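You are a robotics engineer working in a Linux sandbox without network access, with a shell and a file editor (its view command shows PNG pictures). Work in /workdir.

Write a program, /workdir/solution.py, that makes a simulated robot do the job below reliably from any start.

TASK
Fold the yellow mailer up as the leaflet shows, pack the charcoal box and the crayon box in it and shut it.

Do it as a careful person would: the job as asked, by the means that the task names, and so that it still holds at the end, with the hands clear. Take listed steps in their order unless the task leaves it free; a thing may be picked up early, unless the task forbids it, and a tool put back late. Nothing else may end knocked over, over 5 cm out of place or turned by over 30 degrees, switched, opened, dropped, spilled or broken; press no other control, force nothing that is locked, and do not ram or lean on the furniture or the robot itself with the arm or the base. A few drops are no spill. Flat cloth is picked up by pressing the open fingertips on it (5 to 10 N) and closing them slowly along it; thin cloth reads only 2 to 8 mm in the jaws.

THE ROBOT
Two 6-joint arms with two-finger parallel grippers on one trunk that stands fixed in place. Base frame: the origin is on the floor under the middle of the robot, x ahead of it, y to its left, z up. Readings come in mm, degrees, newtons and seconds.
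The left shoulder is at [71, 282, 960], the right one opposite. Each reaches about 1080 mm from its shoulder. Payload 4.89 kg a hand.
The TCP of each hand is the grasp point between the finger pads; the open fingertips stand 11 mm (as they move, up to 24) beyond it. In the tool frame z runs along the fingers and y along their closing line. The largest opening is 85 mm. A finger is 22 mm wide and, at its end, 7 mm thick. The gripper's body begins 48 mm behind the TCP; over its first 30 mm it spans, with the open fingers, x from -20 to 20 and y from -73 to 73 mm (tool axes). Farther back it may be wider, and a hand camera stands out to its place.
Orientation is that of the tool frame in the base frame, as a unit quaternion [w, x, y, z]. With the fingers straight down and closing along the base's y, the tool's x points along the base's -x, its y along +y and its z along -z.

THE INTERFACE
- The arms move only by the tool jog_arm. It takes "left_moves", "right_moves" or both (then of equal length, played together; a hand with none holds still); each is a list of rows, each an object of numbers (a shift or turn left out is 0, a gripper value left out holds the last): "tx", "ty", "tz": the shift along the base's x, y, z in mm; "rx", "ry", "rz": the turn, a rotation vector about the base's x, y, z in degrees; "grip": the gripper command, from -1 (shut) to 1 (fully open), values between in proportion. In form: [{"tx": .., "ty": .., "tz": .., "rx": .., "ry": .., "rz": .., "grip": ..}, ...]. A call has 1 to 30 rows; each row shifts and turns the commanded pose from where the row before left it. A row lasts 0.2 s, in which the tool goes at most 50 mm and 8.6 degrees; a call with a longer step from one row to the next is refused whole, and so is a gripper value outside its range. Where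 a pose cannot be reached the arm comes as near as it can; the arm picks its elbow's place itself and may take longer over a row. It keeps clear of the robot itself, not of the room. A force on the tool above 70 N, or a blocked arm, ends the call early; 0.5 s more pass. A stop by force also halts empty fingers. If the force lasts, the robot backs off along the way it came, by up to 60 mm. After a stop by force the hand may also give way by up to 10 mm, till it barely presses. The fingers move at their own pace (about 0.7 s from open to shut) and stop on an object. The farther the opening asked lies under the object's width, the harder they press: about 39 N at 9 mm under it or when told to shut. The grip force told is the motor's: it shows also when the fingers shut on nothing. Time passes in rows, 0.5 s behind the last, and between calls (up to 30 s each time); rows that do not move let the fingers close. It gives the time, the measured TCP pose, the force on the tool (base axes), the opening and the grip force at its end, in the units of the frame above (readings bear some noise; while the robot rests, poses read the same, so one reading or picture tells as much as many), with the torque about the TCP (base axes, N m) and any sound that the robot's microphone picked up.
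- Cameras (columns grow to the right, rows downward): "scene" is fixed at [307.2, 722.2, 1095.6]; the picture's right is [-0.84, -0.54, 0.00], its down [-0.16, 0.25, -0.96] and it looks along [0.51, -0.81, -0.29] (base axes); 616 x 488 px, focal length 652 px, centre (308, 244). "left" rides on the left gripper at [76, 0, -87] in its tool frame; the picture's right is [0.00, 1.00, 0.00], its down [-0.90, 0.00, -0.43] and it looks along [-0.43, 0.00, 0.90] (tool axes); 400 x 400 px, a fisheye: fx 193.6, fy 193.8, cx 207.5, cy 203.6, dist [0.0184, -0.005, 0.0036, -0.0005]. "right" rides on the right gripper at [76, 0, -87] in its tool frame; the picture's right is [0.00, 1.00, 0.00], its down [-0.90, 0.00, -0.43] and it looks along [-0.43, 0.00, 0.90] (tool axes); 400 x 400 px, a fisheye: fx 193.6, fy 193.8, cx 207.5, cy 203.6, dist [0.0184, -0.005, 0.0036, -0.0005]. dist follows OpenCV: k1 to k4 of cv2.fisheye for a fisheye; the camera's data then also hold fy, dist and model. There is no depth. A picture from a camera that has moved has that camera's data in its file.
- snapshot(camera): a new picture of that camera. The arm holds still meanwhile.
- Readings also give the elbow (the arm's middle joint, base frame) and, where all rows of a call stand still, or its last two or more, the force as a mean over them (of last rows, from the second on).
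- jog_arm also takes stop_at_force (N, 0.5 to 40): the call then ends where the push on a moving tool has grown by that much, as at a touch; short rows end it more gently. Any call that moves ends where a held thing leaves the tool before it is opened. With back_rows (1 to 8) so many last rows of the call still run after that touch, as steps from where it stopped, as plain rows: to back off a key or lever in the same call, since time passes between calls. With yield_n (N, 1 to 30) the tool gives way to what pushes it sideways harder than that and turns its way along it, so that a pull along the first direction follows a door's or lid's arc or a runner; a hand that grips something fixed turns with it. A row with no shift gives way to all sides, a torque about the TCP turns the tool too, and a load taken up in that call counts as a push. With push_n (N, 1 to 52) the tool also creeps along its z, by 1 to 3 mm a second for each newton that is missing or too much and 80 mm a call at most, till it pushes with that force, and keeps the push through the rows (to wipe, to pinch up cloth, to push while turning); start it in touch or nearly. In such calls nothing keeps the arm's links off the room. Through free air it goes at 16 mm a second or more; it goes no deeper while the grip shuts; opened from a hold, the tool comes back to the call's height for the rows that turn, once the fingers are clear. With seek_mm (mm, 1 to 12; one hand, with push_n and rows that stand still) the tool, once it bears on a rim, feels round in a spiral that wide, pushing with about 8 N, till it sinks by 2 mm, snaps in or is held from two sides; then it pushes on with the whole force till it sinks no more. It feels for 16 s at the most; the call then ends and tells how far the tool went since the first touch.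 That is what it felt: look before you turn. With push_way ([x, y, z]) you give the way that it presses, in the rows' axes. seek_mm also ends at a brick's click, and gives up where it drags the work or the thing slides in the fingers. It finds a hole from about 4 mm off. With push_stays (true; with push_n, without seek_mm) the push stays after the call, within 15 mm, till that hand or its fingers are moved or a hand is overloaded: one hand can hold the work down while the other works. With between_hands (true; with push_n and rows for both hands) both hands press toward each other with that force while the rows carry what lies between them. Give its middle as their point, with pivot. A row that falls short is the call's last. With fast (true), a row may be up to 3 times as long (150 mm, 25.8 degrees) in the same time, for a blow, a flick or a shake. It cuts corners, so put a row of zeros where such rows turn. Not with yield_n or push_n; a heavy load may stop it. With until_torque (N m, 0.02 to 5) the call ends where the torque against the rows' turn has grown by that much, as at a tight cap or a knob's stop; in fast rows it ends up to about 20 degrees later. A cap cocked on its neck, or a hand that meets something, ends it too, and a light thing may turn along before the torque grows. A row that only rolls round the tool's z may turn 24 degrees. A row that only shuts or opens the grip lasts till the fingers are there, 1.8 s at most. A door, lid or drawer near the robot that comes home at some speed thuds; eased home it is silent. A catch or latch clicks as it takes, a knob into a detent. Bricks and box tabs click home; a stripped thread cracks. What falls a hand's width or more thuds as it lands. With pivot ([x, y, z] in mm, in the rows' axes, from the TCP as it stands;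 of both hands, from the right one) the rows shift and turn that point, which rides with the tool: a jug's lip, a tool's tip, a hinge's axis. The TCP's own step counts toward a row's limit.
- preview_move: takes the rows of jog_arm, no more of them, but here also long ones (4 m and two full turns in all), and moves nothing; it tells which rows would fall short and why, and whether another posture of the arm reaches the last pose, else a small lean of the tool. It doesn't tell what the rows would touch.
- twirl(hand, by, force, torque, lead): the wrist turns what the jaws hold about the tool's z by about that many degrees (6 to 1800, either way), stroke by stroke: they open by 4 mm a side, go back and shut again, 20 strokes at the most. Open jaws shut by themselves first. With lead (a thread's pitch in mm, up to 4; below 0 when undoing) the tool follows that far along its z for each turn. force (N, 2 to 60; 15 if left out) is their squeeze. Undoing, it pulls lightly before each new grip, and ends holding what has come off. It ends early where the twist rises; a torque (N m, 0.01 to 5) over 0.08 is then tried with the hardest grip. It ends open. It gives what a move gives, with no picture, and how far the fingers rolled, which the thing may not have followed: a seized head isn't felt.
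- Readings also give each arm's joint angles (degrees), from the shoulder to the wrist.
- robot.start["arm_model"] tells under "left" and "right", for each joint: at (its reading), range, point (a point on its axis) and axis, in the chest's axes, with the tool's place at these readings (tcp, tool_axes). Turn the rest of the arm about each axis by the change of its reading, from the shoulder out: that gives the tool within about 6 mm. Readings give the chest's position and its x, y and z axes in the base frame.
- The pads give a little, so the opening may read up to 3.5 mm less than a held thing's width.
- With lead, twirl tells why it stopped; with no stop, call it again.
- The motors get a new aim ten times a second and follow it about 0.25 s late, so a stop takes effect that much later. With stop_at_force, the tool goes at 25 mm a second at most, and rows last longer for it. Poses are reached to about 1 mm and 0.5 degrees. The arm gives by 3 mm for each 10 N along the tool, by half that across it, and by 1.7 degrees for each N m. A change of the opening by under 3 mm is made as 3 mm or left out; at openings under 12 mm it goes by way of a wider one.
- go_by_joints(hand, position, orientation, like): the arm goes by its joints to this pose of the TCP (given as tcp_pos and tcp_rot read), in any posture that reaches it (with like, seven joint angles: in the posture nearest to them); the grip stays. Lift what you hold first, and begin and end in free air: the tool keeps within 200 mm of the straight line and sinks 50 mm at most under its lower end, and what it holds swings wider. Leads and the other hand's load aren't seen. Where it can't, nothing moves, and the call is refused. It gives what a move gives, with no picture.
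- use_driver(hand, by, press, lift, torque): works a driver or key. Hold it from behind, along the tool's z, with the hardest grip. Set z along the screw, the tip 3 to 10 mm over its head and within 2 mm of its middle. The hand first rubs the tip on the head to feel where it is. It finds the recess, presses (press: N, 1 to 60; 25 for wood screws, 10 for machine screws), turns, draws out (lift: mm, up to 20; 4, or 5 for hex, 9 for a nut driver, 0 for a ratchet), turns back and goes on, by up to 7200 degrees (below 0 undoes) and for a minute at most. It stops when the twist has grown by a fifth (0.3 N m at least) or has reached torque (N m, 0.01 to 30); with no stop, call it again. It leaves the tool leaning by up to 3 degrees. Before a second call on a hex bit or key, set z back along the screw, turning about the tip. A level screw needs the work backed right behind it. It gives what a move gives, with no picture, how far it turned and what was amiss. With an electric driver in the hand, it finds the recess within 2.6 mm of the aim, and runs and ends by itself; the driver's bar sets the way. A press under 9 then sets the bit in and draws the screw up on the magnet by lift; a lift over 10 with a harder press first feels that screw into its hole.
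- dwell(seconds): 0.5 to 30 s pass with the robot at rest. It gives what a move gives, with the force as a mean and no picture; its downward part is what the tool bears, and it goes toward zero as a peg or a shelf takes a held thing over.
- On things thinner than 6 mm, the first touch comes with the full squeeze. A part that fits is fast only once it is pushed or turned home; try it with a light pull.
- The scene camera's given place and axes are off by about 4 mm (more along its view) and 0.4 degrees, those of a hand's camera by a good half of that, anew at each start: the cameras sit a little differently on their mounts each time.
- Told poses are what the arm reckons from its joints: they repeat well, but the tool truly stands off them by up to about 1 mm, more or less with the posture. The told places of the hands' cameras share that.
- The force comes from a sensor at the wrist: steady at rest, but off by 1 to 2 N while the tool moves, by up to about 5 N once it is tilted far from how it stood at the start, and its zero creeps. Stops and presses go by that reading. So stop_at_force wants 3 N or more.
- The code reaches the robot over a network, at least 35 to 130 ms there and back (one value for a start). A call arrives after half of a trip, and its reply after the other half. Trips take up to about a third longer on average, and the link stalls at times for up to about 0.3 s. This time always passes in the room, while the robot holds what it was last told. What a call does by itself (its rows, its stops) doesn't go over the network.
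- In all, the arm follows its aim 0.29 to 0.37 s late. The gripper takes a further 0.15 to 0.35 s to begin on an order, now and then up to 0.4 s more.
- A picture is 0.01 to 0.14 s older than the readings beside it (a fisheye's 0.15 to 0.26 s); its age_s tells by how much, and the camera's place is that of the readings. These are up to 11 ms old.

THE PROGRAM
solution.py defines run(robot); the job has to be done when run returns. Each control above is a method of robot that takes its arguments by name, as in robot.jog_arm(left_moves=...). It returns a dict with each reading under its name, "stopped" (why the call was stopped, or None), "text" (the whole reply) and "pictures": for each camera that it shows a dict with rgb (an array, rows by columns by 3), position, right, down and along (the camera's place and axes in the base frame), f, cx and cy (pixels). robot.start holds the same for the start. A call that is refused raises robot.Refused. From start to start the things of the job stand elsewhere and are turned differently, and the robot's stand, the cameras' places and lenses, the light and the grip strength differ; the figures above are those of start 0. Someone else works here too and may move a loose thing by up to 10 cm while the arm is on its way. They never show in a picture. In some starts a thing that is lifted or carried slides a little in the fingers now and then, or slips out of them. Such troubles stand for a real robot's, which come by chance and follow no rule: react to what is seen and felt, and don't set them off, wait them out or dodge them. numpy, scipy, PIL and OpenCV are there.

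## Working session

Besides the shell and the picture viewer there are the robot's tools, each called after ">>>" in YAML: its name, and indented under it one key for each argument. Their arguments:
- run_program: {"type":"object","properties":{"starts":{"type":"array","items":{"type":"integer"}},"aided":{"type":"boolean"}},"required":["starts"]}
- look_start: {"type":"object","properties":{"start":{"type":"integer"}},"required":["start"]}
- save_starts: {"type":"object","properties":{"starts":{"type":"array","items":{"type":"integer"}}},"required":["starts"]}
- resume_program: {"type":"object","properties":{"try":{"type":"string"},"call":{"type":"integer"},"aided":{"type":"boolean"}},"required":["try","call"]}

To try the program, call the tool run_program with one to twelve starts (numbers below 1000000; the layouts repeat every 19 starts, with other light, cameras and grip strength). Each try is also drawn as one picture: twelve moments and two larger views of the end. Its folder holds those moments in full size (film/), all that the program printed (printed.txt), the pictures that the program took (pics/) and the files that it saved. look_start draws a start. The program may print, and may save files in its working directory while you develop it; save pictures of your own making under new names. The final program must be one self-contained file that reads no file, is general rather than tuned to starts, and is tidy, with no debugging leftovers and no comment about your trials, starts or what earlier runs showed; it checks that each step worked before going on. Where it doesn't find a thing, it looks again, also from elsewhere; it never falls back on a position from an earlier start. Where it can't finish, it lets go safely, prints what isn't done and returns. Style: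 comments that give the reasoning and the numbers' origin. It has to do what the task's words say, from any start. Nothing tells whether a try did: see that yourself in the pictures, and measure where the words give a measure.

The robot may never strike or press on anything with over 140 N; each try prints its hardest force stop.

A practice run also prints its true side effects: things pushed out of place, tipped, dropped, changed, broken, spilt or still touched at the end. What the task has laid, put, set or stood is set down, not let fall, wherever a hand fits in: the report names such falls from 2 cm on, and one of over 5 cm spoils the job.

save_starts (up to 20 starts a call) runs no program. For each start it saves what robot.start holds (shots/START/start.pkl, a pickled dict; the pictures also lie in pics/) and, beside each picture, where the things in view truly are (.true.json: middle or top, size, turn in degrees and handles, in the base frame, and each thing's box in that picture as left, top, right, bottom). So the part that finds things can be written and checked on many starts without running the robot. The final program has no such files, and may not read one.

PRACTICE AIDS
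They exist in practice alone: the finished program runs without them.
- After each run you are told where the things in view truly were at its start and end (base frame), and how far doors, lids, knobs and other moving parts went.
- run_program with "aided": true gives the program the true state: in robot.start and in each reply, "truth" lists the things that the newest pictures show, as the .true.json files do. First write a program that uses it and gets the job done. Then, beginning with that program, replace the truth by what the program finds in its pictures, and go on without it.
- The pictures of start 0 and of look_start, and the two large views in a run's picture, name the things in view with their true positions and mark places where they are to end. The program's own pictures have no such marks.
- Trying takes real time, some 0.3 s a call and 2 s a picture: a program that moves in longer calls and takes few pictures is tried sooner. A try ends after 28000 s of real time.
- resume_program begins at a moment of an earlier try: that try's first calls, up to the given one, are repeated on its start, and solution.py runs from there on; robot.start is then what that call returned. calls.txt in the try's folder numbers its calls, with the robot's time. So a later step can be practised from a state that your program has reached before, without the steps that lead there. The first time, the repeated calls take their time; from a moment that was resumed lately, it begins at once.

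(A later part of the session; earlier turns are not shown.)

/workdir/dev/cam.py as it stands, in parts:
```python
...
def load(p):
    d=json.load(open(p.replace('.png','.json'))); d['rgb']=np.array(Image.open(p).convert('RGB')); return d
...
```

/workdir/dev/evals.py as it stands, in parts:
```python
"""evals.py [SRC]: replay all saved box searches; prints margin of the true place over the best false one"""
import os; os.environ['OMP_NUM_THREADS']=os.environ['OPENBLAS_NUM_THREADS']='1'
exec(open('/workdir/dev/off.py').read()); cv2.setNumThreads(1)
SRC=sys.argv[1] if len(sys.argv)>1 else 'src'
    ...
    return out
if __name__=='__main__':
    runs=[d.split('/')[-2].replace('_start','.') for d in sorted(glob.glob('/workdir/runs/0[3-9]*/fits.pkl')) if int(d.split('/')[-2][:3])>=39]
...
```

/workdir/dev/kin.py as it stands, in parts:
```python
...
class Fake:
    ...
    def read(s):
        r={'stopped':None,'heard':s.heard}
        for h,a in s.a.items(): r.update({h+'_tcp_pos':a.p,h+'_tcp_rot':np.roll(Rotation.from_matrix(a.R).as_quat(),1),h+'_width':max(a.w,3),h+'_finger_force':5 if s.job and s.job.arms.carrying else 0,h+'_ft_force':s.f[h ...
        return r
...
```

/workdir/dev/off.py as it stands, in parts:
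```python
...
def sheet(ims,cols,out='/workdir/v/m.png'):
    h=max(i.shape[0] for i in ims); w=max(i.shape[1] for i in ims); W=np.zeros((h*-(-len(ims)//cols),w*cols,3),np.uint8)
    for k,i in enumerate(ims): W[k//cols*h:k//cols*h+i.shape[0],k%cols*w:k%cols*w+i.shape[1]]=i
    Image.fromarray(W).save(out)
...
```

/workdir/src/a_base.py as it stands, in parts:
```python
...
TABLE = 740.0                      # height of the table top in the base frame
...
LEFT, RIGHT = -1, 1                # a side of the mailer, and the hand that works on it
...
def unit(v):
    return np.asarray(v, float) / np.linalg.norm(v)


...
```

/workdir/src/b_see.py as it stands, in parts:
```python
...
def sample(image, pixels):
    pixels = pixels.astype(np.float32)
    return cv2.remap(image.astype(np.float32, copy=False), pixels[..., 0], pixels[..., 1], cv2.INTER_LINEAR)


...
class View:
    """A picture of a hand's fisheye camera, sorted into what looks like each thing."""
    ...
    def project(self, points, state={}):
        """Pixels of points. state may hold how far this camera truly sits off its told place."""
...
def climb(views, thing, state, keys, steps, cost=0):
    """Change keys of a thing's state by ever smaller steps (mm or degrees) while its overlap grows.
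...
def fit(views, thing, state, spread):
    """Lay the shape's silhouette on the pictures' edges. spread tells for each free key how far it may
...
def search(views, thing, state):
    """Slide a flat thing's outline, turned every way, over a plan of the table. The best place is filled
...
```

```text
truly, at the start (base frame, mm): yellow mailer middle [665.0, -51.0, 741.0], turned -70.0 degrees; charcoal box middle [684.0, 391.0, 748.0], turned 33.0 degrees; yellow mailer inside top [669.0, -49.0, 743.0], turned -70.0 degrees; crayon box middle [652.0, -408.0, 748.0], turned 57.0 degrees; yellow mailer left inner wall middle [600.0, 126.0, 741.0], turned to 0.0 degrees (shut 90.0, open 0.0); yellow mailer left wall top middle [611.0, 95.0, 741.0], turned to 0.0 degrees (shut 90.0, open 0.0); yellow mailer left outer wall middle [623.0, 63.0, 741.0], turned to -0.0 degrees (shut 90.0, open 0.0); yellow mailer left front ear middle [549.0, 25.0, 741.0], turned to -0.0 degrees (shut 90.0, open 0.0); yellow mailer left back ear middle [705.0, 83.0, 741.0], turned to 0.0 degrees (shut 90.0, open 0.0); yellow mailer right front ear middle [626.0, -184.0, 741.0], turned to -0.0 degrees (shut 90.0, open 0.0); yellow mailer front wall middle [587.0, -80.0, 741.0], turned to 0.0 degrees (shut 90.0, open 0.0); yellow mailer left lid wing middle [787.0, 103.0, 741.0], turned to 0.0 degrees (shut 90.0, open 0.0); yellow mailer right outer wall middle [708.0, -164.0, 741.0], turned to -0.0 degrees (shut 90.0, open 0.0); yellow mailer back wall middle [745.0, -21.0, 741.0], turned to -0.0 degrees (shut 90.0, open 0.0); yellow mailer right wall top middle [720.0, -196.0, 741.0], turned to 0.0 degrees (shut 90.0, open 0.0); yellow mailer right inner wall middle [731.0, -227.0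, 741.0], turned to 0.0 degrees (shut 90.0, open 0.0)
truly, at the end (base frame, mm): yellow mailer right wall top middle [660.0, -96.0, 803.0], turned to 79.8 degrees (shut 90.0, open 0.0); yellow mailer left wall top middle [653.0, 79.0, 803.0], turned to 81.2 degrees (shut 90.0, open 0.0); yellow mailer right outer wall middle [660.0, -100.0, 772.0], turned to 89.6 degrees (shut 90.0, open 0.0); yellow mailer left outer wall middle [653.0, 82.0, 772.0], turned to 89.6 degrees (shut 90.0, open 0.0); yellow mailer right inner wall middle [660.0, -93.0, 774.0], turned to 99.4 degrees (shut 90.0, open 0.0); yellow mailer right lid wing middle [660.0, -85.0, 778.0], turned to 96.9 degrees (shut 90.0, open 0.0); yellow mailer left inner wall middle [653.0, 75.0, 774.0], turned to 98.0 degrees (shut 90.0, open 0.0); yellow mailer lid middle [657.0, -9.0, 800.0], turned to 91.3 degrees (shut 90.0, open 0.0); yellow mailer front wall middle [602.0, -11.0, 772.0], turned to 89.2 degrees (shut 90.0, open 0.0); leaflet middle [1061.0, -12.0, 873.0], turned -100.0 degrees
truly, parts that move: yellow mailer left inner wall turns from 90 (shut) to 0 (open) degrees: 0 at the start, 0 to 110.6 on the way, 98 at the end; yellow mailer left wall top turns from 90 (shut) to 0 (open) degrees: 0 at the start, -0.1 to 82.5 on the way, 81.2 at the end; yellow mailer left outer wall turns from 90 (shut) to 0 (open) degrees: -0 at the start, -0 to 91.7 on the way, 89.6 at the end; yellow mailer left front ear turns from 90 (shut) to 0 (open) degrees: -0 at the start, -9.6 to 153.4 on the way, 89.5 at the end; yellow mailer left back ear turns from 90 (shut) to 0 (open) degrees: 0 at the start, -0.8 to 153.4 on the way, 89.5 at the end; yellow mailer right front ear turns from 90 (shut)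 to 0 (open) degrees: -0 at the start, -9.6 to 150.2 on the way, 89.5 at the end; yellow mailer front wall turns from 90 (shut) to 0 (open) degrees: 0 at the start, 0 to 139.5 on the way, 89.2 at the end; yellow mailer left lid wing turns from 90 (shut) to 0 (open) degrees: 0 at the start, 0 to 169.9 on the way, 98.6 at the end
The mailer is folded, packed and shut.

start 3015: the program ran to its end; ended at 893 s after 377 calls; force stops 0; side effects: none; picture: runs/052_start3015/film.png
truly, at the start (base frame, mm): yellow mailer middle [738.0, 66.0, 741.0], turned -124.0 degrees; charcoal box middle [653.0, 277.0, 748.0], turned 35.0 degrees; yellow mailer inside top [742.0, 64.0, 743.0], turned -124.0 degrees; crayon box middle [652.0, -209.0, 748.0], turned -75.0 degrees; yellow mailer front wall middle [669.0, 113.0, 741.0], turned to 0.0 degrees (shut 90.0, open 0.0); yellow mailer right inner wall middle [633.0, -90.0, 741.0], turned to 0.0 degrees (shut 90.0, open 0.0); yellow mailer left front ear middle [732.0, 205.0, 741.0], turned to -0.0 degrees (shut 90.0, open 0.0); yellow mailer right lid wing middle [820.0, -113.0, 741.0], turned to 0.0 degrees (shut 90.0, open 0.0); yellow mailer right back ear middle [745.0, -73.0, 741.0], turned to 0.0 degrees (shut 90.0, open 0.0); yellow mailer right wall top middle [651.0, -63.0, 741.0], turned to 0.0 degrees (shut 90.0, open 0.0); yellow mailer right front ear middle [607.0, 20.0, 741.0], turned to -0.0 degrees (shut 90.0, open 0.0); yellow mailer right outer wall middle [670.0, -35.0, 741.0], turned to -0.0 degrees (shut 90.0, open 0.0); yellow mailer left outer wall middle [806.0, 167.0, 741.0], turned to -0.0 degrees (shut 90.0, open 0.0); yellow mailer left wall top middle [825.0,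 195.0, 741.0], turned to 0.0 degrees (shut 90.0, open 0.0); yellow mailer left inner wall middle [844.0, 222.0, 741.0], turned to 0.0 degrees (shut 90.0, open 0.0); yellow mailer lid middle [877.0, -28.0, 741.0], turned to -0.0 degrees (shut 90.0, open 0.0)
truly, at the end (base frame, mm): yellow mailer middle [655.0, 1.0, 741.0], turned -90.0 degrees; yellow mailer right wall top middle [655.0, -87.0, 803.0], turned to 80.6 degrees (shut 90.0, open 0.0); yellow mailer left wall top middle [655.0, 89.0, 803.0], turned to 85.3 degrees (shut 90.0, open 0.0); yellow mailer right outer wall middle [655.0, -90.0, 772.0], turned to 89.6 degrees (shut 90.0, open 0.0); yellow mailer left outer wall middle [655.0, 92.0, 772.0], turned to 89.6 degrees (shut 90.0, open 0.0); yellow mailer right inner wall middle [655.0, -83.0, 774.0], turned to 98.7 degrees (shut 90.0, open 0.0); yellow mailer left inner wall middle [655.0, 85.0, 773.0], turned to 94.0 degrees (shut 90.0, open 0.0); yellow mailer lid middle [655.0, 1.0, 800.0], turned to 91.3 degrees (shut 90.0, open 0.0); yellow mailer front wall middle [600.0, 1.0, 772.0], turned to 89.2 degrees (shut 90.0, open 0.0)
truly, parts that move: yellow mailer front wall turns from 90 (shut) to 0 (open) degrees: 0 at the start, 0 to 139.4 on the way, 89.2 at the end; yellow mailer right inner wall turns from 90 (shut) to 0 (open) degrees: 0 at the start, 0 to 107.7 on the way, 98.7 at the end; yellow mailer left front ear turns from 90 (shut) to 0 (open) degrees: -0 at the start, -9.4 to 152.3 on the way, 89.5 at the end; yellow mailer right lid wing turns from 90 (shut) to 0 (open) degrees: 0 at the start, -19.5 to 166.5 on the way, 96.7 at the end; yellow mailer right back ear turns from 90 (shut) to 0 (open) degrees: 0 at the start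, -10.7 to 151.6 on the way, 89.5 at the end; yellow mailer right wall top turns from 90 (shut) to 0 (open) degrees: 0 at the start, -1.1 to 98.5 on the way, 80.6 at the end; yellow mailer right front ear turns from 90 (shut) to 0 (open) degrees: -0 at the start, -9.4 to 149.6 on the way, 89.5 at the end; yellow mailer right outer wall turns from 90 (shut) to 0 (open) degrees: -0 at the start, -0 to 90.4 on the way, 89.6 at the end
The mailer is folded, packed and shut.

start 3016: the program ran to its end; ended at 925 s after 388 calls; force stops 0; side effects: none; picture: runs/052_start3016/film.png
truly, at the start (base frame, mm): yellow mailer middle [696.0, 173.0, 741.0], turned -81.0 degrees; charcoal box middle [873.0, 408.0, 748.0], turned 21.0 degrees; yellow mailer inside top [700.0, 174.0, 743.0], turned -81.0 degrees; crayon box middle [829.0, -46.0, 748.0], turned 84.0 degrees; yellow mailer left front ear middle [597.0, 270.0, 741.0], turned to -0.0 degrees (shut 90.0, open 0.0); yellow mailer left inner wall middle [667.0, 359.0, 741.0], turned to 0.0 degrees (shut 90.0, open 0.0); yellow mailer left wall top middle [672.0, 326.0, 741.0], turned to 0.0 degrees (shut 90.0, open 0.0); yellow mailer left outer wall middle [677.0, 293.0, 741.0], turned to -0.0 degrees (shut 90.0, open 0.0); yellow mailer front wall middle [613.0, 160.0, 741.0], turned to 0.0 degrees (shut 90.0, open 0.0); yellow mailer right front ear middle [632.0, 50.0, 741.0], turned to -0.0 degrees (shut 90.0, open 0.0); yellow mailer right inner wall middle [726.0, -13.0, 741.0], turned to 0.0 degrees (shut 90.0, open 0.0); yellow mailer right wall top middle [720.0, 20.0, 741.0], turned to 0.0 degrees (shut 90.0, open 0.0); yellow mailer left back ear middle [761.0, 296.0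, 741.0], turned to 0.0 degrees (shut 90.0, open 0.0); yellow mailer right outer wall middle [715.0, 53.0, 741.0], turned to -0.0 degrees (shut 90.0, open 0.0); yellow mailer back wall middle [780.0, 186.0, 741.0], turned to -0.0 degrees (shut 90.0, open 0.0); yellow mailer right back ear middle [796.0, 76.0, 741.0], turned to 0.0 degrees (shut 90.0, open 0.0)
truly, at the end (base frame, mm): yellow mailer middle [662.0, 6.0, 741.0], turned -90.0 degrees; yellow mailer right wall top middle [662.0, -82.0, 803.0], turned to 79.8 degrees (shut 90.0, open 0.0); yellow mailer left wall top middle [661.0, 93.0, 803.0], turned to 79.5 degrees (shut 90.0, open 0.0); yellow mailer right outer wall middle [662.0, -85.0, 772.0], turned to 89.6 degrees (shut 90.0, open 0.0); yellow mailer left outer wall middle [661.0, 97.0, 772.0], turned to 89.6 degrees (shut 90.0, open 0.0); yellow mailer right inner wall middle [662.0, -78.0, 774.0], turned to 99.4 degrees (shut 90.0, open 0.0); yellow mailer left inner wall middle [661.0, 90.0, 774.0], turned to 99.7 degrees (shut 90.0, open 0.0); yellow mailer lid middle [662.0, 6.0, 800.0], turned to 91.3 degrees (shut 90.0, open 0.0); yellow mailer front wall middle [607.0, 5.0, 772.0], turned to 89.2 degrees (shut 90.0, open 0.0); leaflet middle [1060.0, 12.0, 873.0], turned -94.0 degrees
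truly, parts that move: yellow mailer left front ear turns from 90 (shut) to 0 (open) degrees: -0 at the start, -10.3 to 152.6 on the way, 89.5 at the end; yellow mailer left inner wall turns from 90 (shut) to 0 (open) degrees: 0 at the start, 0 to 112.1 on the way, 99.7 at the end; yellow mailer left wall top turns from 90 (shut) to 0 (open) degrees: 0 at the start, -1 to 80.9 on the way, 79.5 at the end; yellow mailer left outer wall turns from 90 (shut) to 0 (open) degrees: -0 at the start, -0 to 91.9 on the way, 89.6 at the end; yellow mailer front wall turns from 90 (shut) to 0 (open) degrees: 0 at the start, 0 to 139.8 on the way, 89.2 at the end; yellow mailer right front ear turns from 90 (shut) to 0 (open) degrees: -0 at the start, -10.3 to 149.6 on the way, 89.5 at the end; yellow mailer right inner wall turns from 90 (shut) to 0 (open) degrees: 0 at the start, 0 to 109 on the way, 99.4 at the end; yellow mailer right wall top turns from 90 (shut) to 0 (open) degrees: 0 at the start, -0.7 to 99 on the way, 79.8 at the end
The mailer is folded, packed and shut.
```

```bash
cd /workdir && ls runs/052_start2015/pics | head -60; cat runs/052_start2015/pics/007_right.json; python3 - <<'E'
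exec(open('/workdir/dev/off.py').read())
fs=sorted(glob.glob('/workdir/runs/052_start2015/pics/*.png'))
fs=[f for f in fs if 'right' in f]
ims=[]
for f in fs[1:9]:
    im=np.array(Image.open(f).convert('RGB')); cv2.putText(im,f.split('/')[-1],(2,14),0,.45,(255,255,255),1); ims.append(im)
sheet(ims,4)
E
```

```text
000_left.json
000_left.png
000_right.json
000_right.png
000_scene.json
000_scene.png
003_left.json
003_left.png
004_right.json
004_right.png
008_right.json
008_right.png
013_left.json
013_left.png
014_right.json
014_right.png
018_right.json
018_right.png
023_left.json
023_left.png
024_right.json
024_right.png
028_right.json
028_right.png
033_left.json
033_left.png
034_right.json
034_right.png
038_right.json
038_right.png
043_left.json
043_left.png
044_right.json
044_right.png
048_right.json
048_right.png
053_left.json
053_left.png
054_right.json
054_right.pngcat: runs/052_start2015/pics/007_right.json: No such file or directory
```

View /workdir/v/m.png

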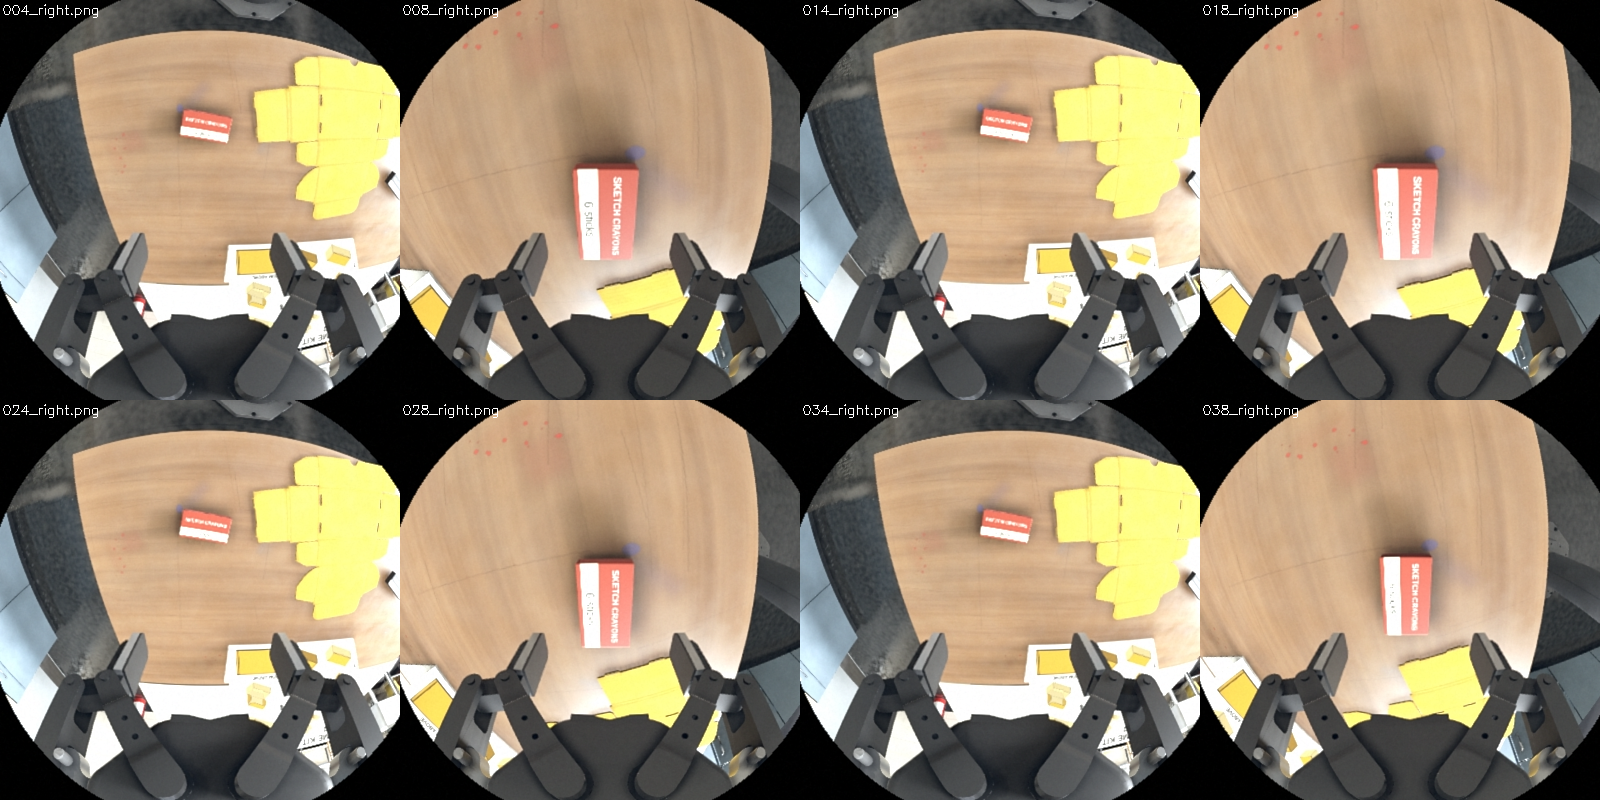

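```bash
cd /workdir && cat runs/052_start2015/pics/008_right.json; cat >> dev/off.py <<'E'
def view_png(f,width=85):
    """a View from a saved picture; the hand's pose is worked out from the camera's"""
    j=json.load(open(f[:-4]+'.json')); j['rgb']=np.array(Image.open(f).convert('RGB'))
    A=np.array([j['right'],j['down'],j['along']]).T; B=np.array([[0,1,0],unit([-.9,0,-.43]),unit([-.43,0,.9])]).T
    R=A@B.T; p=np.array(j['position'])-R@[76,0,-87]; s=LEFT if 'left' in f.split('/')[-1] else RIGHT
    return View(j,s,{s:(p,R,width)})
E
cat > /tmp/q.py <<'E'
exec(open('/workdir/dev/off.py').read())
ims=[]
for n in (4,8,28,38,48):
    v=view_png(f'/workdir/runs/052_start2015/pics/{n:03d}_right.png')
    sc,st=search([v],'crayon box',{'h':0})
    _, s2 = climb([v], 'crayon box', st, ('x', 'y', 'yaw'), (4, 2))
    s3, share = fit([v], 'crayon box', s2, {'x': 10, 'y': 10, 'yaw': 6, (v.hand, 2): 4})
    print(n,sc,st,share,s3)
    print(v.shot['rgb'][200,228],v.shot['rgb'][180,190],v.shot['rgb'][200,120],v.red[200,228])
    ims+= [np.uint8(np.clip(np.stack([v.red,v.red>.4,v.wood],-1)*255,0,255))]
sheet(ims,5)
E
python3 /tmp/q.py
```

```text
{"position": [668.7, -308.2, 886.9], "right": [-0.9831, 0.1832, -0.0006], "down": [0.1652, 0.8881, 0.429], "along": [0.079, 0.4217, -0.9033], "f": 193.6, "cx": 207.5, "cy": 203.6, "fy": 193.8, "dist": [0.0184, -0.005, 0.0036, -0.0005], "model": "fisheye", "age_s": 0.252}4 1.925073172481296 {'h': 0, 'x': np.int64(684), 'y': np.int64(-232), 'yaw': 258} 0.813953488372093 {'h': 0, 'x': np.float64(685.7186250234977), 'y': np.float64(-234.26087131255576), 'yaw': np.float64(259.2346056680749), (1, 2): np.float64(-3.0649225890139213)}
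[197 161 126] [208 172 137] [208 172 137] 0.0006081841
8 1.4463079155970542 {'h': 0, 'x': np.int64(680), 'y': np.int64(-236), 'yaw': 258} 0.8068181818181818 {'h': 0, 'x': np.float64(684.2525345552942), 'y': np.float64(-233.48160537476846), 'yaw': np.float64(258.865204863964), (1, 2): np.float64(-6.418780149708198)}
[242 141 126] [254 255 255] [207 174 138] 0.8093153
28 1.551626882168113 {'h': 0, 'x': np.int64(680), 'y': np.int64(-236), 'yaw': 264} 0.8636363636363636 {'h': 0, 'x': np.float64(684.2348612456328), 'y': np.float64(-234.63577765774227), 'yaw': np.float64(259.0362885020525), (1, 2): np.float64(-7.339903030327926)}
[255 153 138] [255 255 255] [213 176 141] 0.76671857
38 1.5475609280735934 {'h': 0, 'x': np.int64(680), 'y': np.int64(-236), 'yaw': 264} 0.8539325842696629 {'h': 0, 'x': np.float64(684.2698767523559), 'y': np.float64(-233.76897469920982), 'yaw': np.float64(259.18815625822754), (1, 2): np.float64(-5.922858006659027)}
[250 154 139] [254 254 255] [213 177 143] 0.71595883
48 1.5549570592302007 {'h': 0, 'x': np.int64(680), 'y': np.int64(-236), 'yaw': 258} 0.8426966292134831 {'h': 0, 'x': np.float64(683.9129116656316), 'y': np.float64(-234.4954654620232), 'yaw': np.float64(259.3129046573882), (1, 2): np.float64(-5.754235982676427)}
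[173 131 115] [255 255 254] [213 175 140] 0.34421486
```

View /workdir/v/m.png

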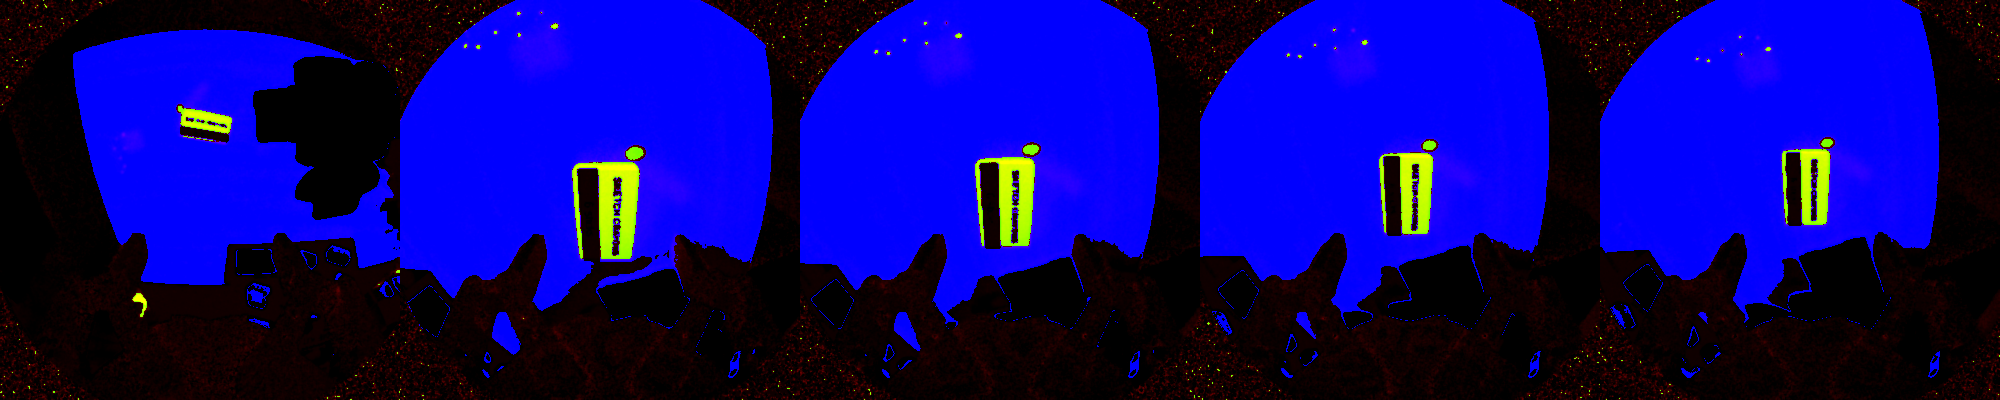

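```bash
cd /workdir && ls shots | tr '\n' ' '; ls shots/0 shots/0/pics; head -c 900 shots/0/pics/*right.true.json
```

```text
0 1 10 11 12 13 14 15 16 17 18 2 3 33 4 5 6 7 8 9 shots/0:
pics
start.pkl

shots/0/pics:
000_left.json
000_left.png
000_left.true.json
000_right.json
000_right.png
000_right.true.json
000_scene.json
000_scene.png
000_scene.true.json
{"time_s": 0.0, "things": [{"name": "yellow mailer", "centre": [758.0, -20.0, 741.0], "size": [181.0, 108.0, 3.0], "yaw": 27.0, "tilt": 0, "foot_top_z": [740.0, 743.0], "box": [267, 201, 318, 258]}, {"name": "charcoal box", "centre": [812.0, 296.0, 748.0], "size": [125.0, 40.0, 17.0], "yaw": -58.0, "tilt": 0, "foot_top_z": [740.0, 757.0], "box": [352, 229, 382, 258]}, {"name": "yellow mailer inside", "top": [756.0, -17.0, 743.0], "size": [137.0, 81.0], "yaw": 27.0}, {"name": "crayon box", "centre": [900.0, -337.0, 748.0], "size": [85.0, 48.0, 17.0], "yaw": -11.0, "tilt": 0, "foot_top_z": [740.0, 757.0], "box": [173, 265, 193, 289]}, {"name": "yellow mailer tuck flap", "centre": [647.0, 200.0, 741.0], "handles": [[638.0, 217.0, 741.0]], "moves": "turns", "axis": [0.89, 0.45, 0.0], "pivot": [659.0, 176.0, 741.0], "now": -0.0, "shut_open": [90.0, 0.0], "box": [355, 175, 371, 222]}, {"name":
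```

>>> save_starts:
  starts: [2015,4000,4001,4002,4003,4004,4005,4006,4007,4008,4009,4010,4011,4012,4013,4014,4015,4016,4017,4018]

```text
shots/2015: start.pkl, pics/000_scene.true.json, pics/000_right.true.json, pics/000_left.true.json
shots/4000: start.pkl, pics/000_scene.true.json, pics/000_right.true.json, pics/000_left.true.json
shots/4001: start.pkl, pics/000_scene.true.json, pics/000_right.true.json, pics/000_left.true.json
shots/4002: start.pkl, pics/000_scene.true.json, pics/000_right.true.json, pics/000_left.true.json
shots/4003: start.pkl, pics/000_scene.true.json, pics/000_right.true.json, pics/000_left.true.json
shots/4004: start.pkl, pics/000_scene.true.json, pics/000_right.true.json, pics/000_left.true.json
shots/4005: start.pkl, pics/000_scene.true.json, pics/000_right.true.json, pics/000_left.true.json
shots/4006: start.pkl, pics/000_scene.true.json, pics/000_right.true.json, pics/000_left.true.json
shots/4007: start.pkl, pics/000_scene.true.json, pics/000_right.true.json, pics/000_left.true.json
shots/4008: start.pkl, pics/000_scene.true.json, pics/000_right.true.json, pics/000_left.true.json
shots/4009: start.pkl, pics/000_scene.true.json, pics/000_right.true.json, pics/000_left.true.json
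shots/4010: start.pkl, pics/000_scene.true.json, pics/000_right.true.json, pics/000_left.true.json
shots/4011: start.pkl, pics/000_scene.true.json, pics/000_right.true.json, pics/000_left.true.json
shots/4012: start.pkl, pics/000_scene.true.json, pics/000_right.true.json, pics/000_left.true.json
shots/4013: start.pkl, pics/000_scene.true.json, pics/000_right.true.json, pics/000_left.true.json
shots/4014: start.pkl, pics/000_scene.true.json, pics/000_right.true.json, pics/000_left.true.json
shots/4015: start.pkl, pics/000_scene.true.json, pics/000_right.true.json, pics/000_left.true.json
shots/4016: start.pkl, pics/000_scene.true.json, pics/000_right.true.json, pics/000_left.true.json
shots/4017: start.pkl, pics/000_scene.true.json, pics/000_right.true.json, pics/000_left.true.json
shots/4018: start.pkl, pics/000_scene.true.json, pics/000_right.true.json, pics/000_left.true.json
```

>>> save_starts:
  starts: [4019,4020,4021,4022,4023,4024,4025,4026,4027,4028,4029,4030,4031,4032,4033,4034,4035,4036,4037,4038]

```text
shots/4019: start.pkl, pics/000_scene.true.json, pics/000_right.true.json, pics/000_left.true.json
shots/4020: start.pkl, pics/000_scene.true.json, pics/000_right.true.json, pics/000_left.true.json
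shots/4021: start.pkl, pics/000_scene.true.json, pics/000_right.true.json, pics/000_left.true.json
shots/4022: start.pkl, pics/000_scene.true.json, pics/000_right.true.json, pics/000_left.true.json
shots/4023: start.pkl, pics/000_scene.true.json, pics/000_right.true.json, pics/000_left.true.json
shots/4024: start.pkl, pics/000_scene.true.json, pics/000_right.true.json, pics/000_left.true.json
shots/4025: start.pkl, pics/000_scene.true.json, pics/000_right.true.json, pics/000_left.true.json
shots/4026: start.pkl, pics/000_scene.true.json, pics/000_right.true.json, pics/000_left.true.json
shots/4027: start.pkl, pics/000_scene.true.json, pics/000_right.true.json, pics/000_left.true.json
shots/4028: start.pkl, pics/000_scene.true.json, pics/000_right.true.json, pics/000_left.true.json
shots/4029: start.pkl, pics/000_scene.true.json, pics/000_right.true.json, pics/000_left.true.json
shots/4030: start.pkl, pics/000_scene.true.json, pics/000_right.true.json, pics/000_left.true.json
shots/4031: start.pkl, pics/000_scene.true.json, pics/000_right.true.json, pics/000_left.true.json
shots/4032: start.pkl, pics/000_scene.true.json, pics/000_right.true.json, pics/000_left.true.json
shots/4033: start.pkl, pics/000_scene.true.json, pics/000_right.true.json, pics/000_left.true.json
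shots/4034: start.pkl, pics/000_scene.true.json, pics/000_right.true.json, pics/000_left.true.json
shots/4035: start.pkl, pics/000_scene.true.json, pics/000_right.true.json, pics/000_left.true.json
shots/4036: start.pkl, pics/000_scene.true.json, pics/000_right.true.json, pics/000_left.true.json
shots/4037: start.pkl, pics/000_scene.true.json, pics/000_right.true.json, pics/000_left.true.json
shots/4038: start.pkl, pics/000_scene.true.json, pics/000_right.true.json, pics/000_left.true.json
```

>>> save_starts:
  starts: [4039,4040,4041,4042,4043,4044,4045,4046,4047,4048,4049,4050,4051,4052,4053,4054,4055,4056,4057,4058]

```text
shots/4039: start.pkl, pics/000_scene.true.json, pics/000_right.true.json, pics/000_left.true.json
shots/4040: start.pkl, pics/000_scene.true.json, pics/000_right.true.json, pics/000_left.true.json
shots/4041: start.pkl, pics/000_scene.true.json, pics/000_right.true.json, pics/000_left.true.json
shots/4042: start.pkl, pics/000_scene.true.json, pics/000_right.true.json, pics/000_left.true.json
shots/4043: start.pkl, pics/000_scene.true.json, pics/000_right.true.json, pics/000_left.true.json
shots/4044: start.pkl, pics/000_scene.true.json, pics/000_right.true.json, pics/000_left.true.json
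shots/4045: start.pkl, pics/000_scene.true.json, pics/000_right.true.json, pics/000_left.true.json
shots/4046: start.pkl, pics/000_scene.true.json, pics/000_right.true.json, pics/000_left.true.json
shots/4047: start.pkl, pics/000_scene.true.json, pics/000_right.true.json, pics/000_left.true.json
shots/4048: start.pkl, pics/000_scene.true.json, pics/000_right.true.json, pics/000_left.true.json
shots/4049: start.pkl, pics/000_scene.true.json, pics/000_right.true.json, pics/000_left.true.json
shots/4050: start.pkl, pics/000_scene.true.json, pics/000_right.true.json, pics/000_left.true.json
shots/4051: start.pkl, pics/000_scene.true.json, pics/000_right.true.json, pics/000_left.true.json
shots/4052: start.pkl, pics/000_scene.true.json, pics/000_right.true.json, pics/000_left.true.json
shots/4053: start.pkl, pics/000_scene.true.json, pics/000_right.true.json, pics/000_left.true.json
shots/4054: start.pkl, pics/000_scene.true.json, pics/000_right.true.json, pics/000_left.true.json
shots/4055: start.pkl, pics/000_scene.true.json, pics/000_right.true.json, pics/000_left.true.json
shots/4056: start.pkl, pics/000_scene.true.json, pics/000_right.true.json, pics/000_left.true.json
shots/4057: start.pkl, pics/000_scene.true.json, pics/000_right.true.json, pics/000_left.true.json
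shots/4058: start.pkl, pics/000_scene.true.json, pics/000_right.true.json, pics/000_left.true.json
```

>>> save_starts:
  starts: [4059,4060,4061,4062,4063,4064,4065,4066,4067,4068,4069,4070,4071,4072,4073,4074,4075,4076,4077,4078]

```text
shots/4059: start.pkl, pics/000_scene.true.json, pics/000_right.true.json, pics/000_left.true.json
shots/4060: start.pkl, pics/000_scene.true.json, pics/000_right.true.json, pics/000_left.true.json
shots/4061: start.pkl, pics/000_scene.true.json, pics/000_right.true.json, pics/000_left.true.json
shots/4062: start.pkl, pics/000_scene.true.json, pics/000_right.true.json, pics/000_left.true.json
shots/4063: start.pkl, pics/000_scene.true.json, pics/000_right.true.json, pics/000_left.true.json
shots/4064: start.pkl, pics/000_scene.true.json, pics/000_right.true.json, pics/000_left.true.json
shots/4065: start.pkl, pics/000_scene.true.json, pics/000_right.true.json, pics/000_left.true.json
shots/4066: start.pkl, pics/000_scene.true.json, pics/000_right.true.json, pics/000_left.true.json
shots/4067: start.pkl, pics/000_scene.true.json, pics/000_right.true.json, pics/000_left.true.json
shots/4068: start.pkl, pics/000_scene.true.json, pics/000_right.true.json, pics/000_left.true.json
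shots/4069: start.pkl, pics/000_scene.true.json, pics/000_right.true.json, pics/000_left.true.json
shots/4070: start.pkl, pics/000_scene.true.json, pics/000_right.true.json, pics/000_left.true.json
shots/4071: start.pkl, pics/000_scene.true.json, pics/000_right.true.json, pics/000_left.true.json
shots/4072: start.pkl, pics/000_scene.true.json, pics/000_right.true.json, pics/000_left.true.json
shots/4073: start.pkl, pics/000_scene.true.json, pics/000_right.true.json, pics/000_left.true.json
shots/4074: start.pkl, pics/000_scene.true.json, pics/000_right.true.json, pics/000_left.true.json
shots/4075: start.pkl, pics/000_scene.true.json, pics/000_right.true.json, pics/000_left.true.json
shots/4076: start.pkl, pics/000_scene.true.json, pics/000_right.true.json, pics/000_left.true.json
shots/4077: start.pkl, pics/000_scene.true.json, pics/000_right.true.json, pics/000_left.true.json
shots/4078: start.pkl, pics/000_scene.true.json, pics/000_right.true.json, pics/000_left.true.json
```

>>> save_starts:
  starts: [4079,4080,4081,4082,4083,4084,4085,4086,4087,4088,4089,4090,4091,4092,4093,4094,4095,4096,4097,4098]

```text
shots/4079: start.pkl, pics/000_scene.true.json, pics/000_right.true.json, pics/000_left.true.json
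shots/4080: start.pkl, pics/000_scene.true.json, pics/000_right.true.json, pics/000_left.true.json
shots/4081: start.pkl, pics/000_scene.true.json, pics/000_right.true.json, pics/000_left.true.json
shots/4082: start.pkl, pics/000_scene.true.json, pics/000_right.true.json, pics/000_left.true.json
shots/4083: start.pkl, pics/000_scene.true.json, pics/000_right.true.json, pics/000_left.true.json
shots/4084: start.pkl, pics/000_scene.true.json, pics/000_right.true.json, pics/000_left.true.json
shots/4085: start.pkl, pics/000_scene.true.json, pics/000_right.true.json, pics/000_left.true.json
shots/4086: start.pkl, pics/000_scene.true.json, pics/000_right.true.json, pics/000_left.true.json
shots/4087: start.pkl, pics/000_scene.true.json, pics/000_right.true.json, pics/000_left.true.json
shots/4088: start.pkl, pics/000_scene.true.json, pics/000_right.true.json, pics/000_left.true.json
shots/4089: start.pkl, pics/000_scene.true.json, pics/000_right.true.json, pics/000_left.true.json
shots/4090: start.pkl, pics/000_scene.true.json, pics/000_right.true.json, pics/000_left.true.json
shots/4091: start.pkl, pics/000_scene.true.json, pics/000_right.true.json, pics/000_left.true.json
shots/4092: start.pkl, pics/000_scene.true.json, pics/000_right.true.json, pics/000_left.true.json
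shots/4093: start.pkl, pics/000_scene.true.json, pics/000_right.true.json, pics/000_left.true.json
shots/4094: start.pkl, pics/000_scene.true.json, pics/000_right.true.json, pics/000_left.true.json
shots/4095: start.pkl, pics/000_scene.true.json, pics/000_right.true.json, pics/000_left.true.json
shots/4096: start.pkl, pics/000_scene.true.json, pics/000_right.true.json, pics/000_left.true.json
shots/4097: start.pkl, pics/000_scene.true.json, pics/000_right.true.json, pics/000_left.true.json
shots/4098: start.pkl, pics/000_scene.true.json, pics/000_right.true.json, pics/000_left.true.json
```

>>> save_starts:
  starts: [4099,4100,4101,4102,4103,4104,4105,4106,4107,4108,4109,4110,4111,4112,4113,4114,4115,4116,4117,4118]

```text
shots/4099: start.pkl, pics/000_scene.true.json, pics/000_right.true.json, pics/000_left.true.json
shots/4100: start.pkl, pics/000_scene.true.json, pics/000_right.true.json, pics/000_left.true.json
shots/4101: start.pkl, pics/000_scene.true.json, pics/000_right.true.json, pics/000_left.true.json
shots/4102: start.pkl, pics/000_scene.true.json, pics/000_right.true.json, pics/000_left.true.json
shots/4103: start.pkl, pics/000_scene.true.json, pics/000_right.true.json, pics/000_left.true.json
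shots/4104: start.pkl, pics/000_scene.true.json, pics/000_right.true.json, pics/000_left.true.json
shots/4105: start.pkl, pics/000_scene.true.json, pics/000_right.true.json, pics/000_left.true.json
shots/4106: start.pkl, pics/000_scene.true.json, pics/000_right.true.json, pics/000_left.true.json
shots/4107: start.pkl, pics/000_scene.true.json, pics/000_right.true.json, pics/000_left.true.json
shots/4108: start.pkl, pics/000_scene.true.json, pics/000_right.true.json, pics/000_left.true.json
shots/4109: start.pkl, pics/000_scene.true.json, pics/000_right.true.json, pics/000_left.true.json
shots/4110: start.pkl, pics/000_scene.true.json, pics/000_right.true.json, pics/000_left.true.json
shots/4111: start.pkl, pics/000_scene.true.json, pics/000_right.true.json, pics/000_left.true.json
shots/4112: start.pkl, pics/000_scene.true.json, pics/000_right.true.json, pics/000_left.true.json
shots/4113: start.pkl, pics/000_scene.true.json, pics/000_right.true.json, pics/000_left.true.json
shots/4114: start.pkl, pics/000_scene.true.json, pics/000_right.true.json, pics/000_left.true.json
shots/4115: start.pkl, pics/000_scene.true.json, pics/000_right.true.json, pics/000_left.true.json
shots/4116: start.pkl, pics/000_scene.true.json, pics/000_right.true.json, pics/000_left.true.json
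shots/4117: start.pkl, pics/000_scene.true.json, pics/000_right.true.json, pics/000_left.true.json
shots/4118: start.pkl, pics/000_scene.true.json, pics/000_right.true.json, pics/000_left.true.json
```

>>> save_starts:
  starts: [4119,4120,4121,4122,4123,4124,4125,4126,4127,4128,4129,4130,4131,4132,4133,4134,4135,4136,4137,4138]

```text
shots/4119: start.pkl, pics/000_scene.true.json, pics/000_right.true.json, pics/000_left.true.json
shots/4120: start.pkl, pics/000_scene.true.json, pics/000_right.true.json, pics/000_left.true.json
shots/4121: start.pkl, pics/000_scene.true.json, pics/000_right.true.json, pics/000_left.true.json
shots/4122: start.pkl, pics/000_scene.true.json, pics/000_right.true.json, pics/000_left.true.json
shots/4123: start.pkl, pics/000_scene.true.json, pics/000_right.true.json, pics/000_left.true.json
shots/4124: start.pkl, pics/000_scene.true.json, pics/000_right.true.json, pics/000_left.true.json
shots/4125: start.pkl, pics/000_scene.true.json, pics/000_right.true.json, pics/000_left.true.json
shots/4126: start.pkl, pics/000_scene.true.json, pics/000_right.true.json, pics/000_left.true.json
shots/4127: start.pkl, pics/000_scene.true.json, pics/000_right.true.json, pics/000_left.true.json
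shots/4128: start.pkl, pics/000_scene.true.json, pics/000_right.true.json, pics/000_left.true.json
shots/4129: start.pkl, pics/000_scene.true.json, pics/000_right.true.json, pics/000_left.true.json
shots/4130: start.pkl, pics/000_scene.true.json, pics/000_right.true.json, pics/000_left.true.json
shots/4131: start.pkl, pics/000_scene.true.json, pics/000_right.true.json, pics/000_left.true.json
shots/4132: start.pkl, pics/000_scene.true.json, pics/000_right.true.json, pics/000_left.true.json
shots/4133: start.pkl, pics/000_scene.true.json, pics/000_right.true.json, pics/000_left.true.json
shots/4134: start.pkl, pics/000_scene.true.json, pics/000_right.true.json, pics/000_left.true.json
shots/4135: start.pkl, pics/000_scene.true.json, pics/000_right.true.json, pics/000_left.true.json
shots/4136: start.pkl, pics/000_scene.true.json, pics/000_right.true.json, pics/000_left.true.json
shots/4137: start.pkl, pics/000_scene.true.json, pics/000_right.true.json, pics/000_left.true.json
shots/4138: start.pkl, pics/000_scene.true.json, pics/000_right.true.json, pics/000_left.true.json
```

>>> save_starts:
  starts: [4139,4140,4141,4142,4143,4144,4145,4146,4147,4148,4149,4150,4151,4152,4153,4154,4155,4156,4157,4158]

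```text
shots/4139: start.pkl, pics/000_scene.true.json, pics/000_right.true.json, pics/000_left.true.json
shots/4140: start.pkl, pics/000_scene.true.json, pics/000_right.true.json, pics/000_left.true.json
shots/4141: start.pkl, pics/000_scene.true.json, pics/000_right.true.json, pics/000_left.true.json
shots/4142: start.pkl, pics/000_scene.true.json, pics/000_right.true.json, pics/000_left.true.json
shots/4143: start.pkl, pics/000_scene.true.json, pics/000_right.true.json, pics/000_left.true.json
shots/4144: start.pkl, pics/000_scene.true.json, pics/000_right.true.json, pics/000_left.true.json
shots/4145: start.pkl, pics/000_scene.true.json, pics/000_right.true.json, pics/000_left.true.json
shots/4146: start.pkl, pics/000_scene.true.json, pics/000_right.true.json, pics/000_left.true.json
shots/4147: start.pkl, pics/000_scene.true.json, pics/000_right.true.json, pics/000_left.true.json
shots/4148: start.pkl, pics/000_scene.true.json, pics/000_right.true.json, pics/000_left.true.json
shots/4149: start.pkl, pics/000_scene.true.json, pics/000_right.true.json, pics/000_left.true.json
shots/4150: start.pkl, pics/000_scene.true.json, pics/000_right.true.json, pics/000_left.true.json
shots/4151: start.pkl, pics/000_scene.true.json, pics/000_right.true.json, pics/000_left.true.json
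shots/4152: start.pkl, pics/000_scene.true.json, pics/000_right.true.json, pics/000_left.true.json
shots/4153: start.pkl, pics/000_scene.true.json, pics/000_right.true.json, pics/000_left.true.json
shots/4154: start.pkl, pics/000_scene.true.json, pics/000_right.true.json, pics/000_left.true.json
shots/4155: start.pkl, pics/000_scene.true.json, pics/000_right.true.json, pics/000_left.true.json
shots/4156: start.pkl, pics/000_scene.true.json, pics/000_right.true.json, pics/000_left.true.json
shots/4157: start.pkl, pics/000_scene.true.json, pics/000_right.true.json, pics/000_left.true.json
shots/4158: start.pkl, pics/000_scene.true.json, pics/000_right.true.json, pics/000_left.true.json
```

```bash
cd /workdir && cat > dev/light.py <<'E'
"""light statistics of all start pictures"""
import os; os.environ['OMP_NUM_THREADS']='1'
exec(open('/workdir/dev/off.py').read()); cv2.setNumThreads(1)
from multiprocessing import Pool
def one(f):
    v=view_png(f); xs,ys=np.meshgrid(np.arange(520,900,6),np.arange(-450,450,6))
    px=v.project(np.stack([xs,ys,xs*0+TABLE],-1)); ok=(sample(v.free,px)>.99); w=ok&(sample(v.wood,px)>.99)
    rgb=sample(v.shot['rgb'],px); c=np.median(rgb[w],0) if w.any() else np.zeros(3)
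    m=ok&(sample(v.looks['mailer'],px)>.9); cm=np.median(rgb[m],0) if m.any() else np.zeros(3)
    g=v.shot['rgb'].astype(np.float32); l=np.log(g+8); y=2*l[...,1]-l[...,0]-l[...,2]; noise=np.median(abs(y-cv2.GaussianBlur(y,(0,0),2))[v.wood&v.free])
    return dict(f=f,start=f.split('/')[-3],hand=v.hand,wood=c,card=cm,other=1-(w|m).sum()/ok.sum(),noise=noise,warm=np.log((c[0]+8)/(c[2]+8)),p95=np.percentile(rgb[w][:,1],95))
if __name__=='__main__':
    fs=sorted(glob.glob('/workdir/shots/*/pics/000_[lr]*t.png'))
    with Pool() as p: R=p.map(one,fs)
    pickle.dump(R,open('/tmp/light.pkl','wb'))
    for k,key in dict(g=lambda r:r['wood'][1],card=lambda r:r['card'][2],warm=lambda r:r['warm'],other=lambda r:r['other'],noise=lambda r:r['noise']).items():
        S=sorted(R,key=key); print(k,np.percentile([key(r) for r in R],(0,1,5,50,95,99,100)).round(3).tolist(),'2015:',[round(float(key(r)),2) for r in R if r['start']=='2015'])
        print('  low',[(r['start'],r['hand']) for r in S[:7]]); print('  high',[(r['start'],r['hand']) for r in S[::-1][:9]])
    pick=sorted(R,key=lambda r:-r['wood'][1])[:6]+sorted(R,key=lambda r:r['wood'][1])[:3]+sorted(R,key=lambda r:r['warm'])[:3]+sorted(R,key=lambda r:-r['other'])[:4]+sorted(R,key=lambda r:-r['warm'])[:1]+sorted(R,key=lambda r:-r['noise'])[:1]
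    ims=[]
    for r in pick:
        im=np.array(Image.open(r['f']).convert('RGB').resize((300,300))); cv2.putText(im,r['start'],(2,14),0,.45,(255,255,255),1); ims.append(im)
    sheet(ims,6)
E
python3 dev/light.py
```

```text
g [73.133, 89.268, 99.582, 120.018, 146.56, 165.027, 178.031] 2015: [127.64, 175.47]
  low [('4086', 1), ('4063', -1), ('9', 1), ('4076', -1), ('4062', -1), ('8', 1), ('4006', -1)]
  high [('4050', 1), ('2015', 1), ('4117', -1), ('4091', 1), ('4007', 1), ('4055', 1), ('4129', 1), ('4052', -1), ('4102', -1)]
card [0.0, 0.0, 0.0, 68.086, 102.011, 111.02, 139.578] 2015: [93.83, 139.58]
  low [('0', -1), ('10', -1), ('12', -1), ('14', -1), ('16', 1), ('17', 1), ('2', -1)]
  high [('2015', 1), ('4050', 1), ('4117', -1), ('4102', -1), ('4052', -1), ('4099', 1), ('4050', -1), ('4099', -1), ('4036', 1)]
warm [0.296, 0.34, 0.402, 0.52, 0.612, 0.647, 0.661] 2015: [0.47, 0.4]
  low [('4007', 1), ('12', -1), ('4008', 1), ('4091', 1), ('4129', 1), ('4144', 1), ('4042', 1)]
  high [('4092', 1), ('4122', -1), ('4113', 1), ('4088', 1), ('4082', -1), ('4090', -1), ('8', 1), ('4080', -1), ('4045', 1)]
other [0.049, 0.095, 0.14, 0.408, 0.586, 0.626, 0.689] 2015: [0.37, 0.23]
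  low [('4099', -1), ('4050', -1), ('11', -1), ('4119', -1), ('4052', -1), ('4081', -1), ('4039', -1)]
  high [('4125', 1), ('4106', -1), ('4158', 1), ('4114', 1), ('4141', 1), ('4008', 1), ('2', 1), ('4066', 1), ('4101', 1)]
noise [0.005, 0.005, 0.006, 0.009, 0.016, 0.019, 0.022] 2015: [0.01, 0.01]
  low [('4050', 1), ('4114', -1), ('4013', -1), ('4037', -1), ('4020', -1), ('4014', -1), ('4046', 1)]
  high [('4133', 1), ('4087', 1), ('4095', 1), ('4011', 1), ('4006', -1), ('4131', -1), ('4109', -1), ('4025', -1), ('4136', 1)]
```

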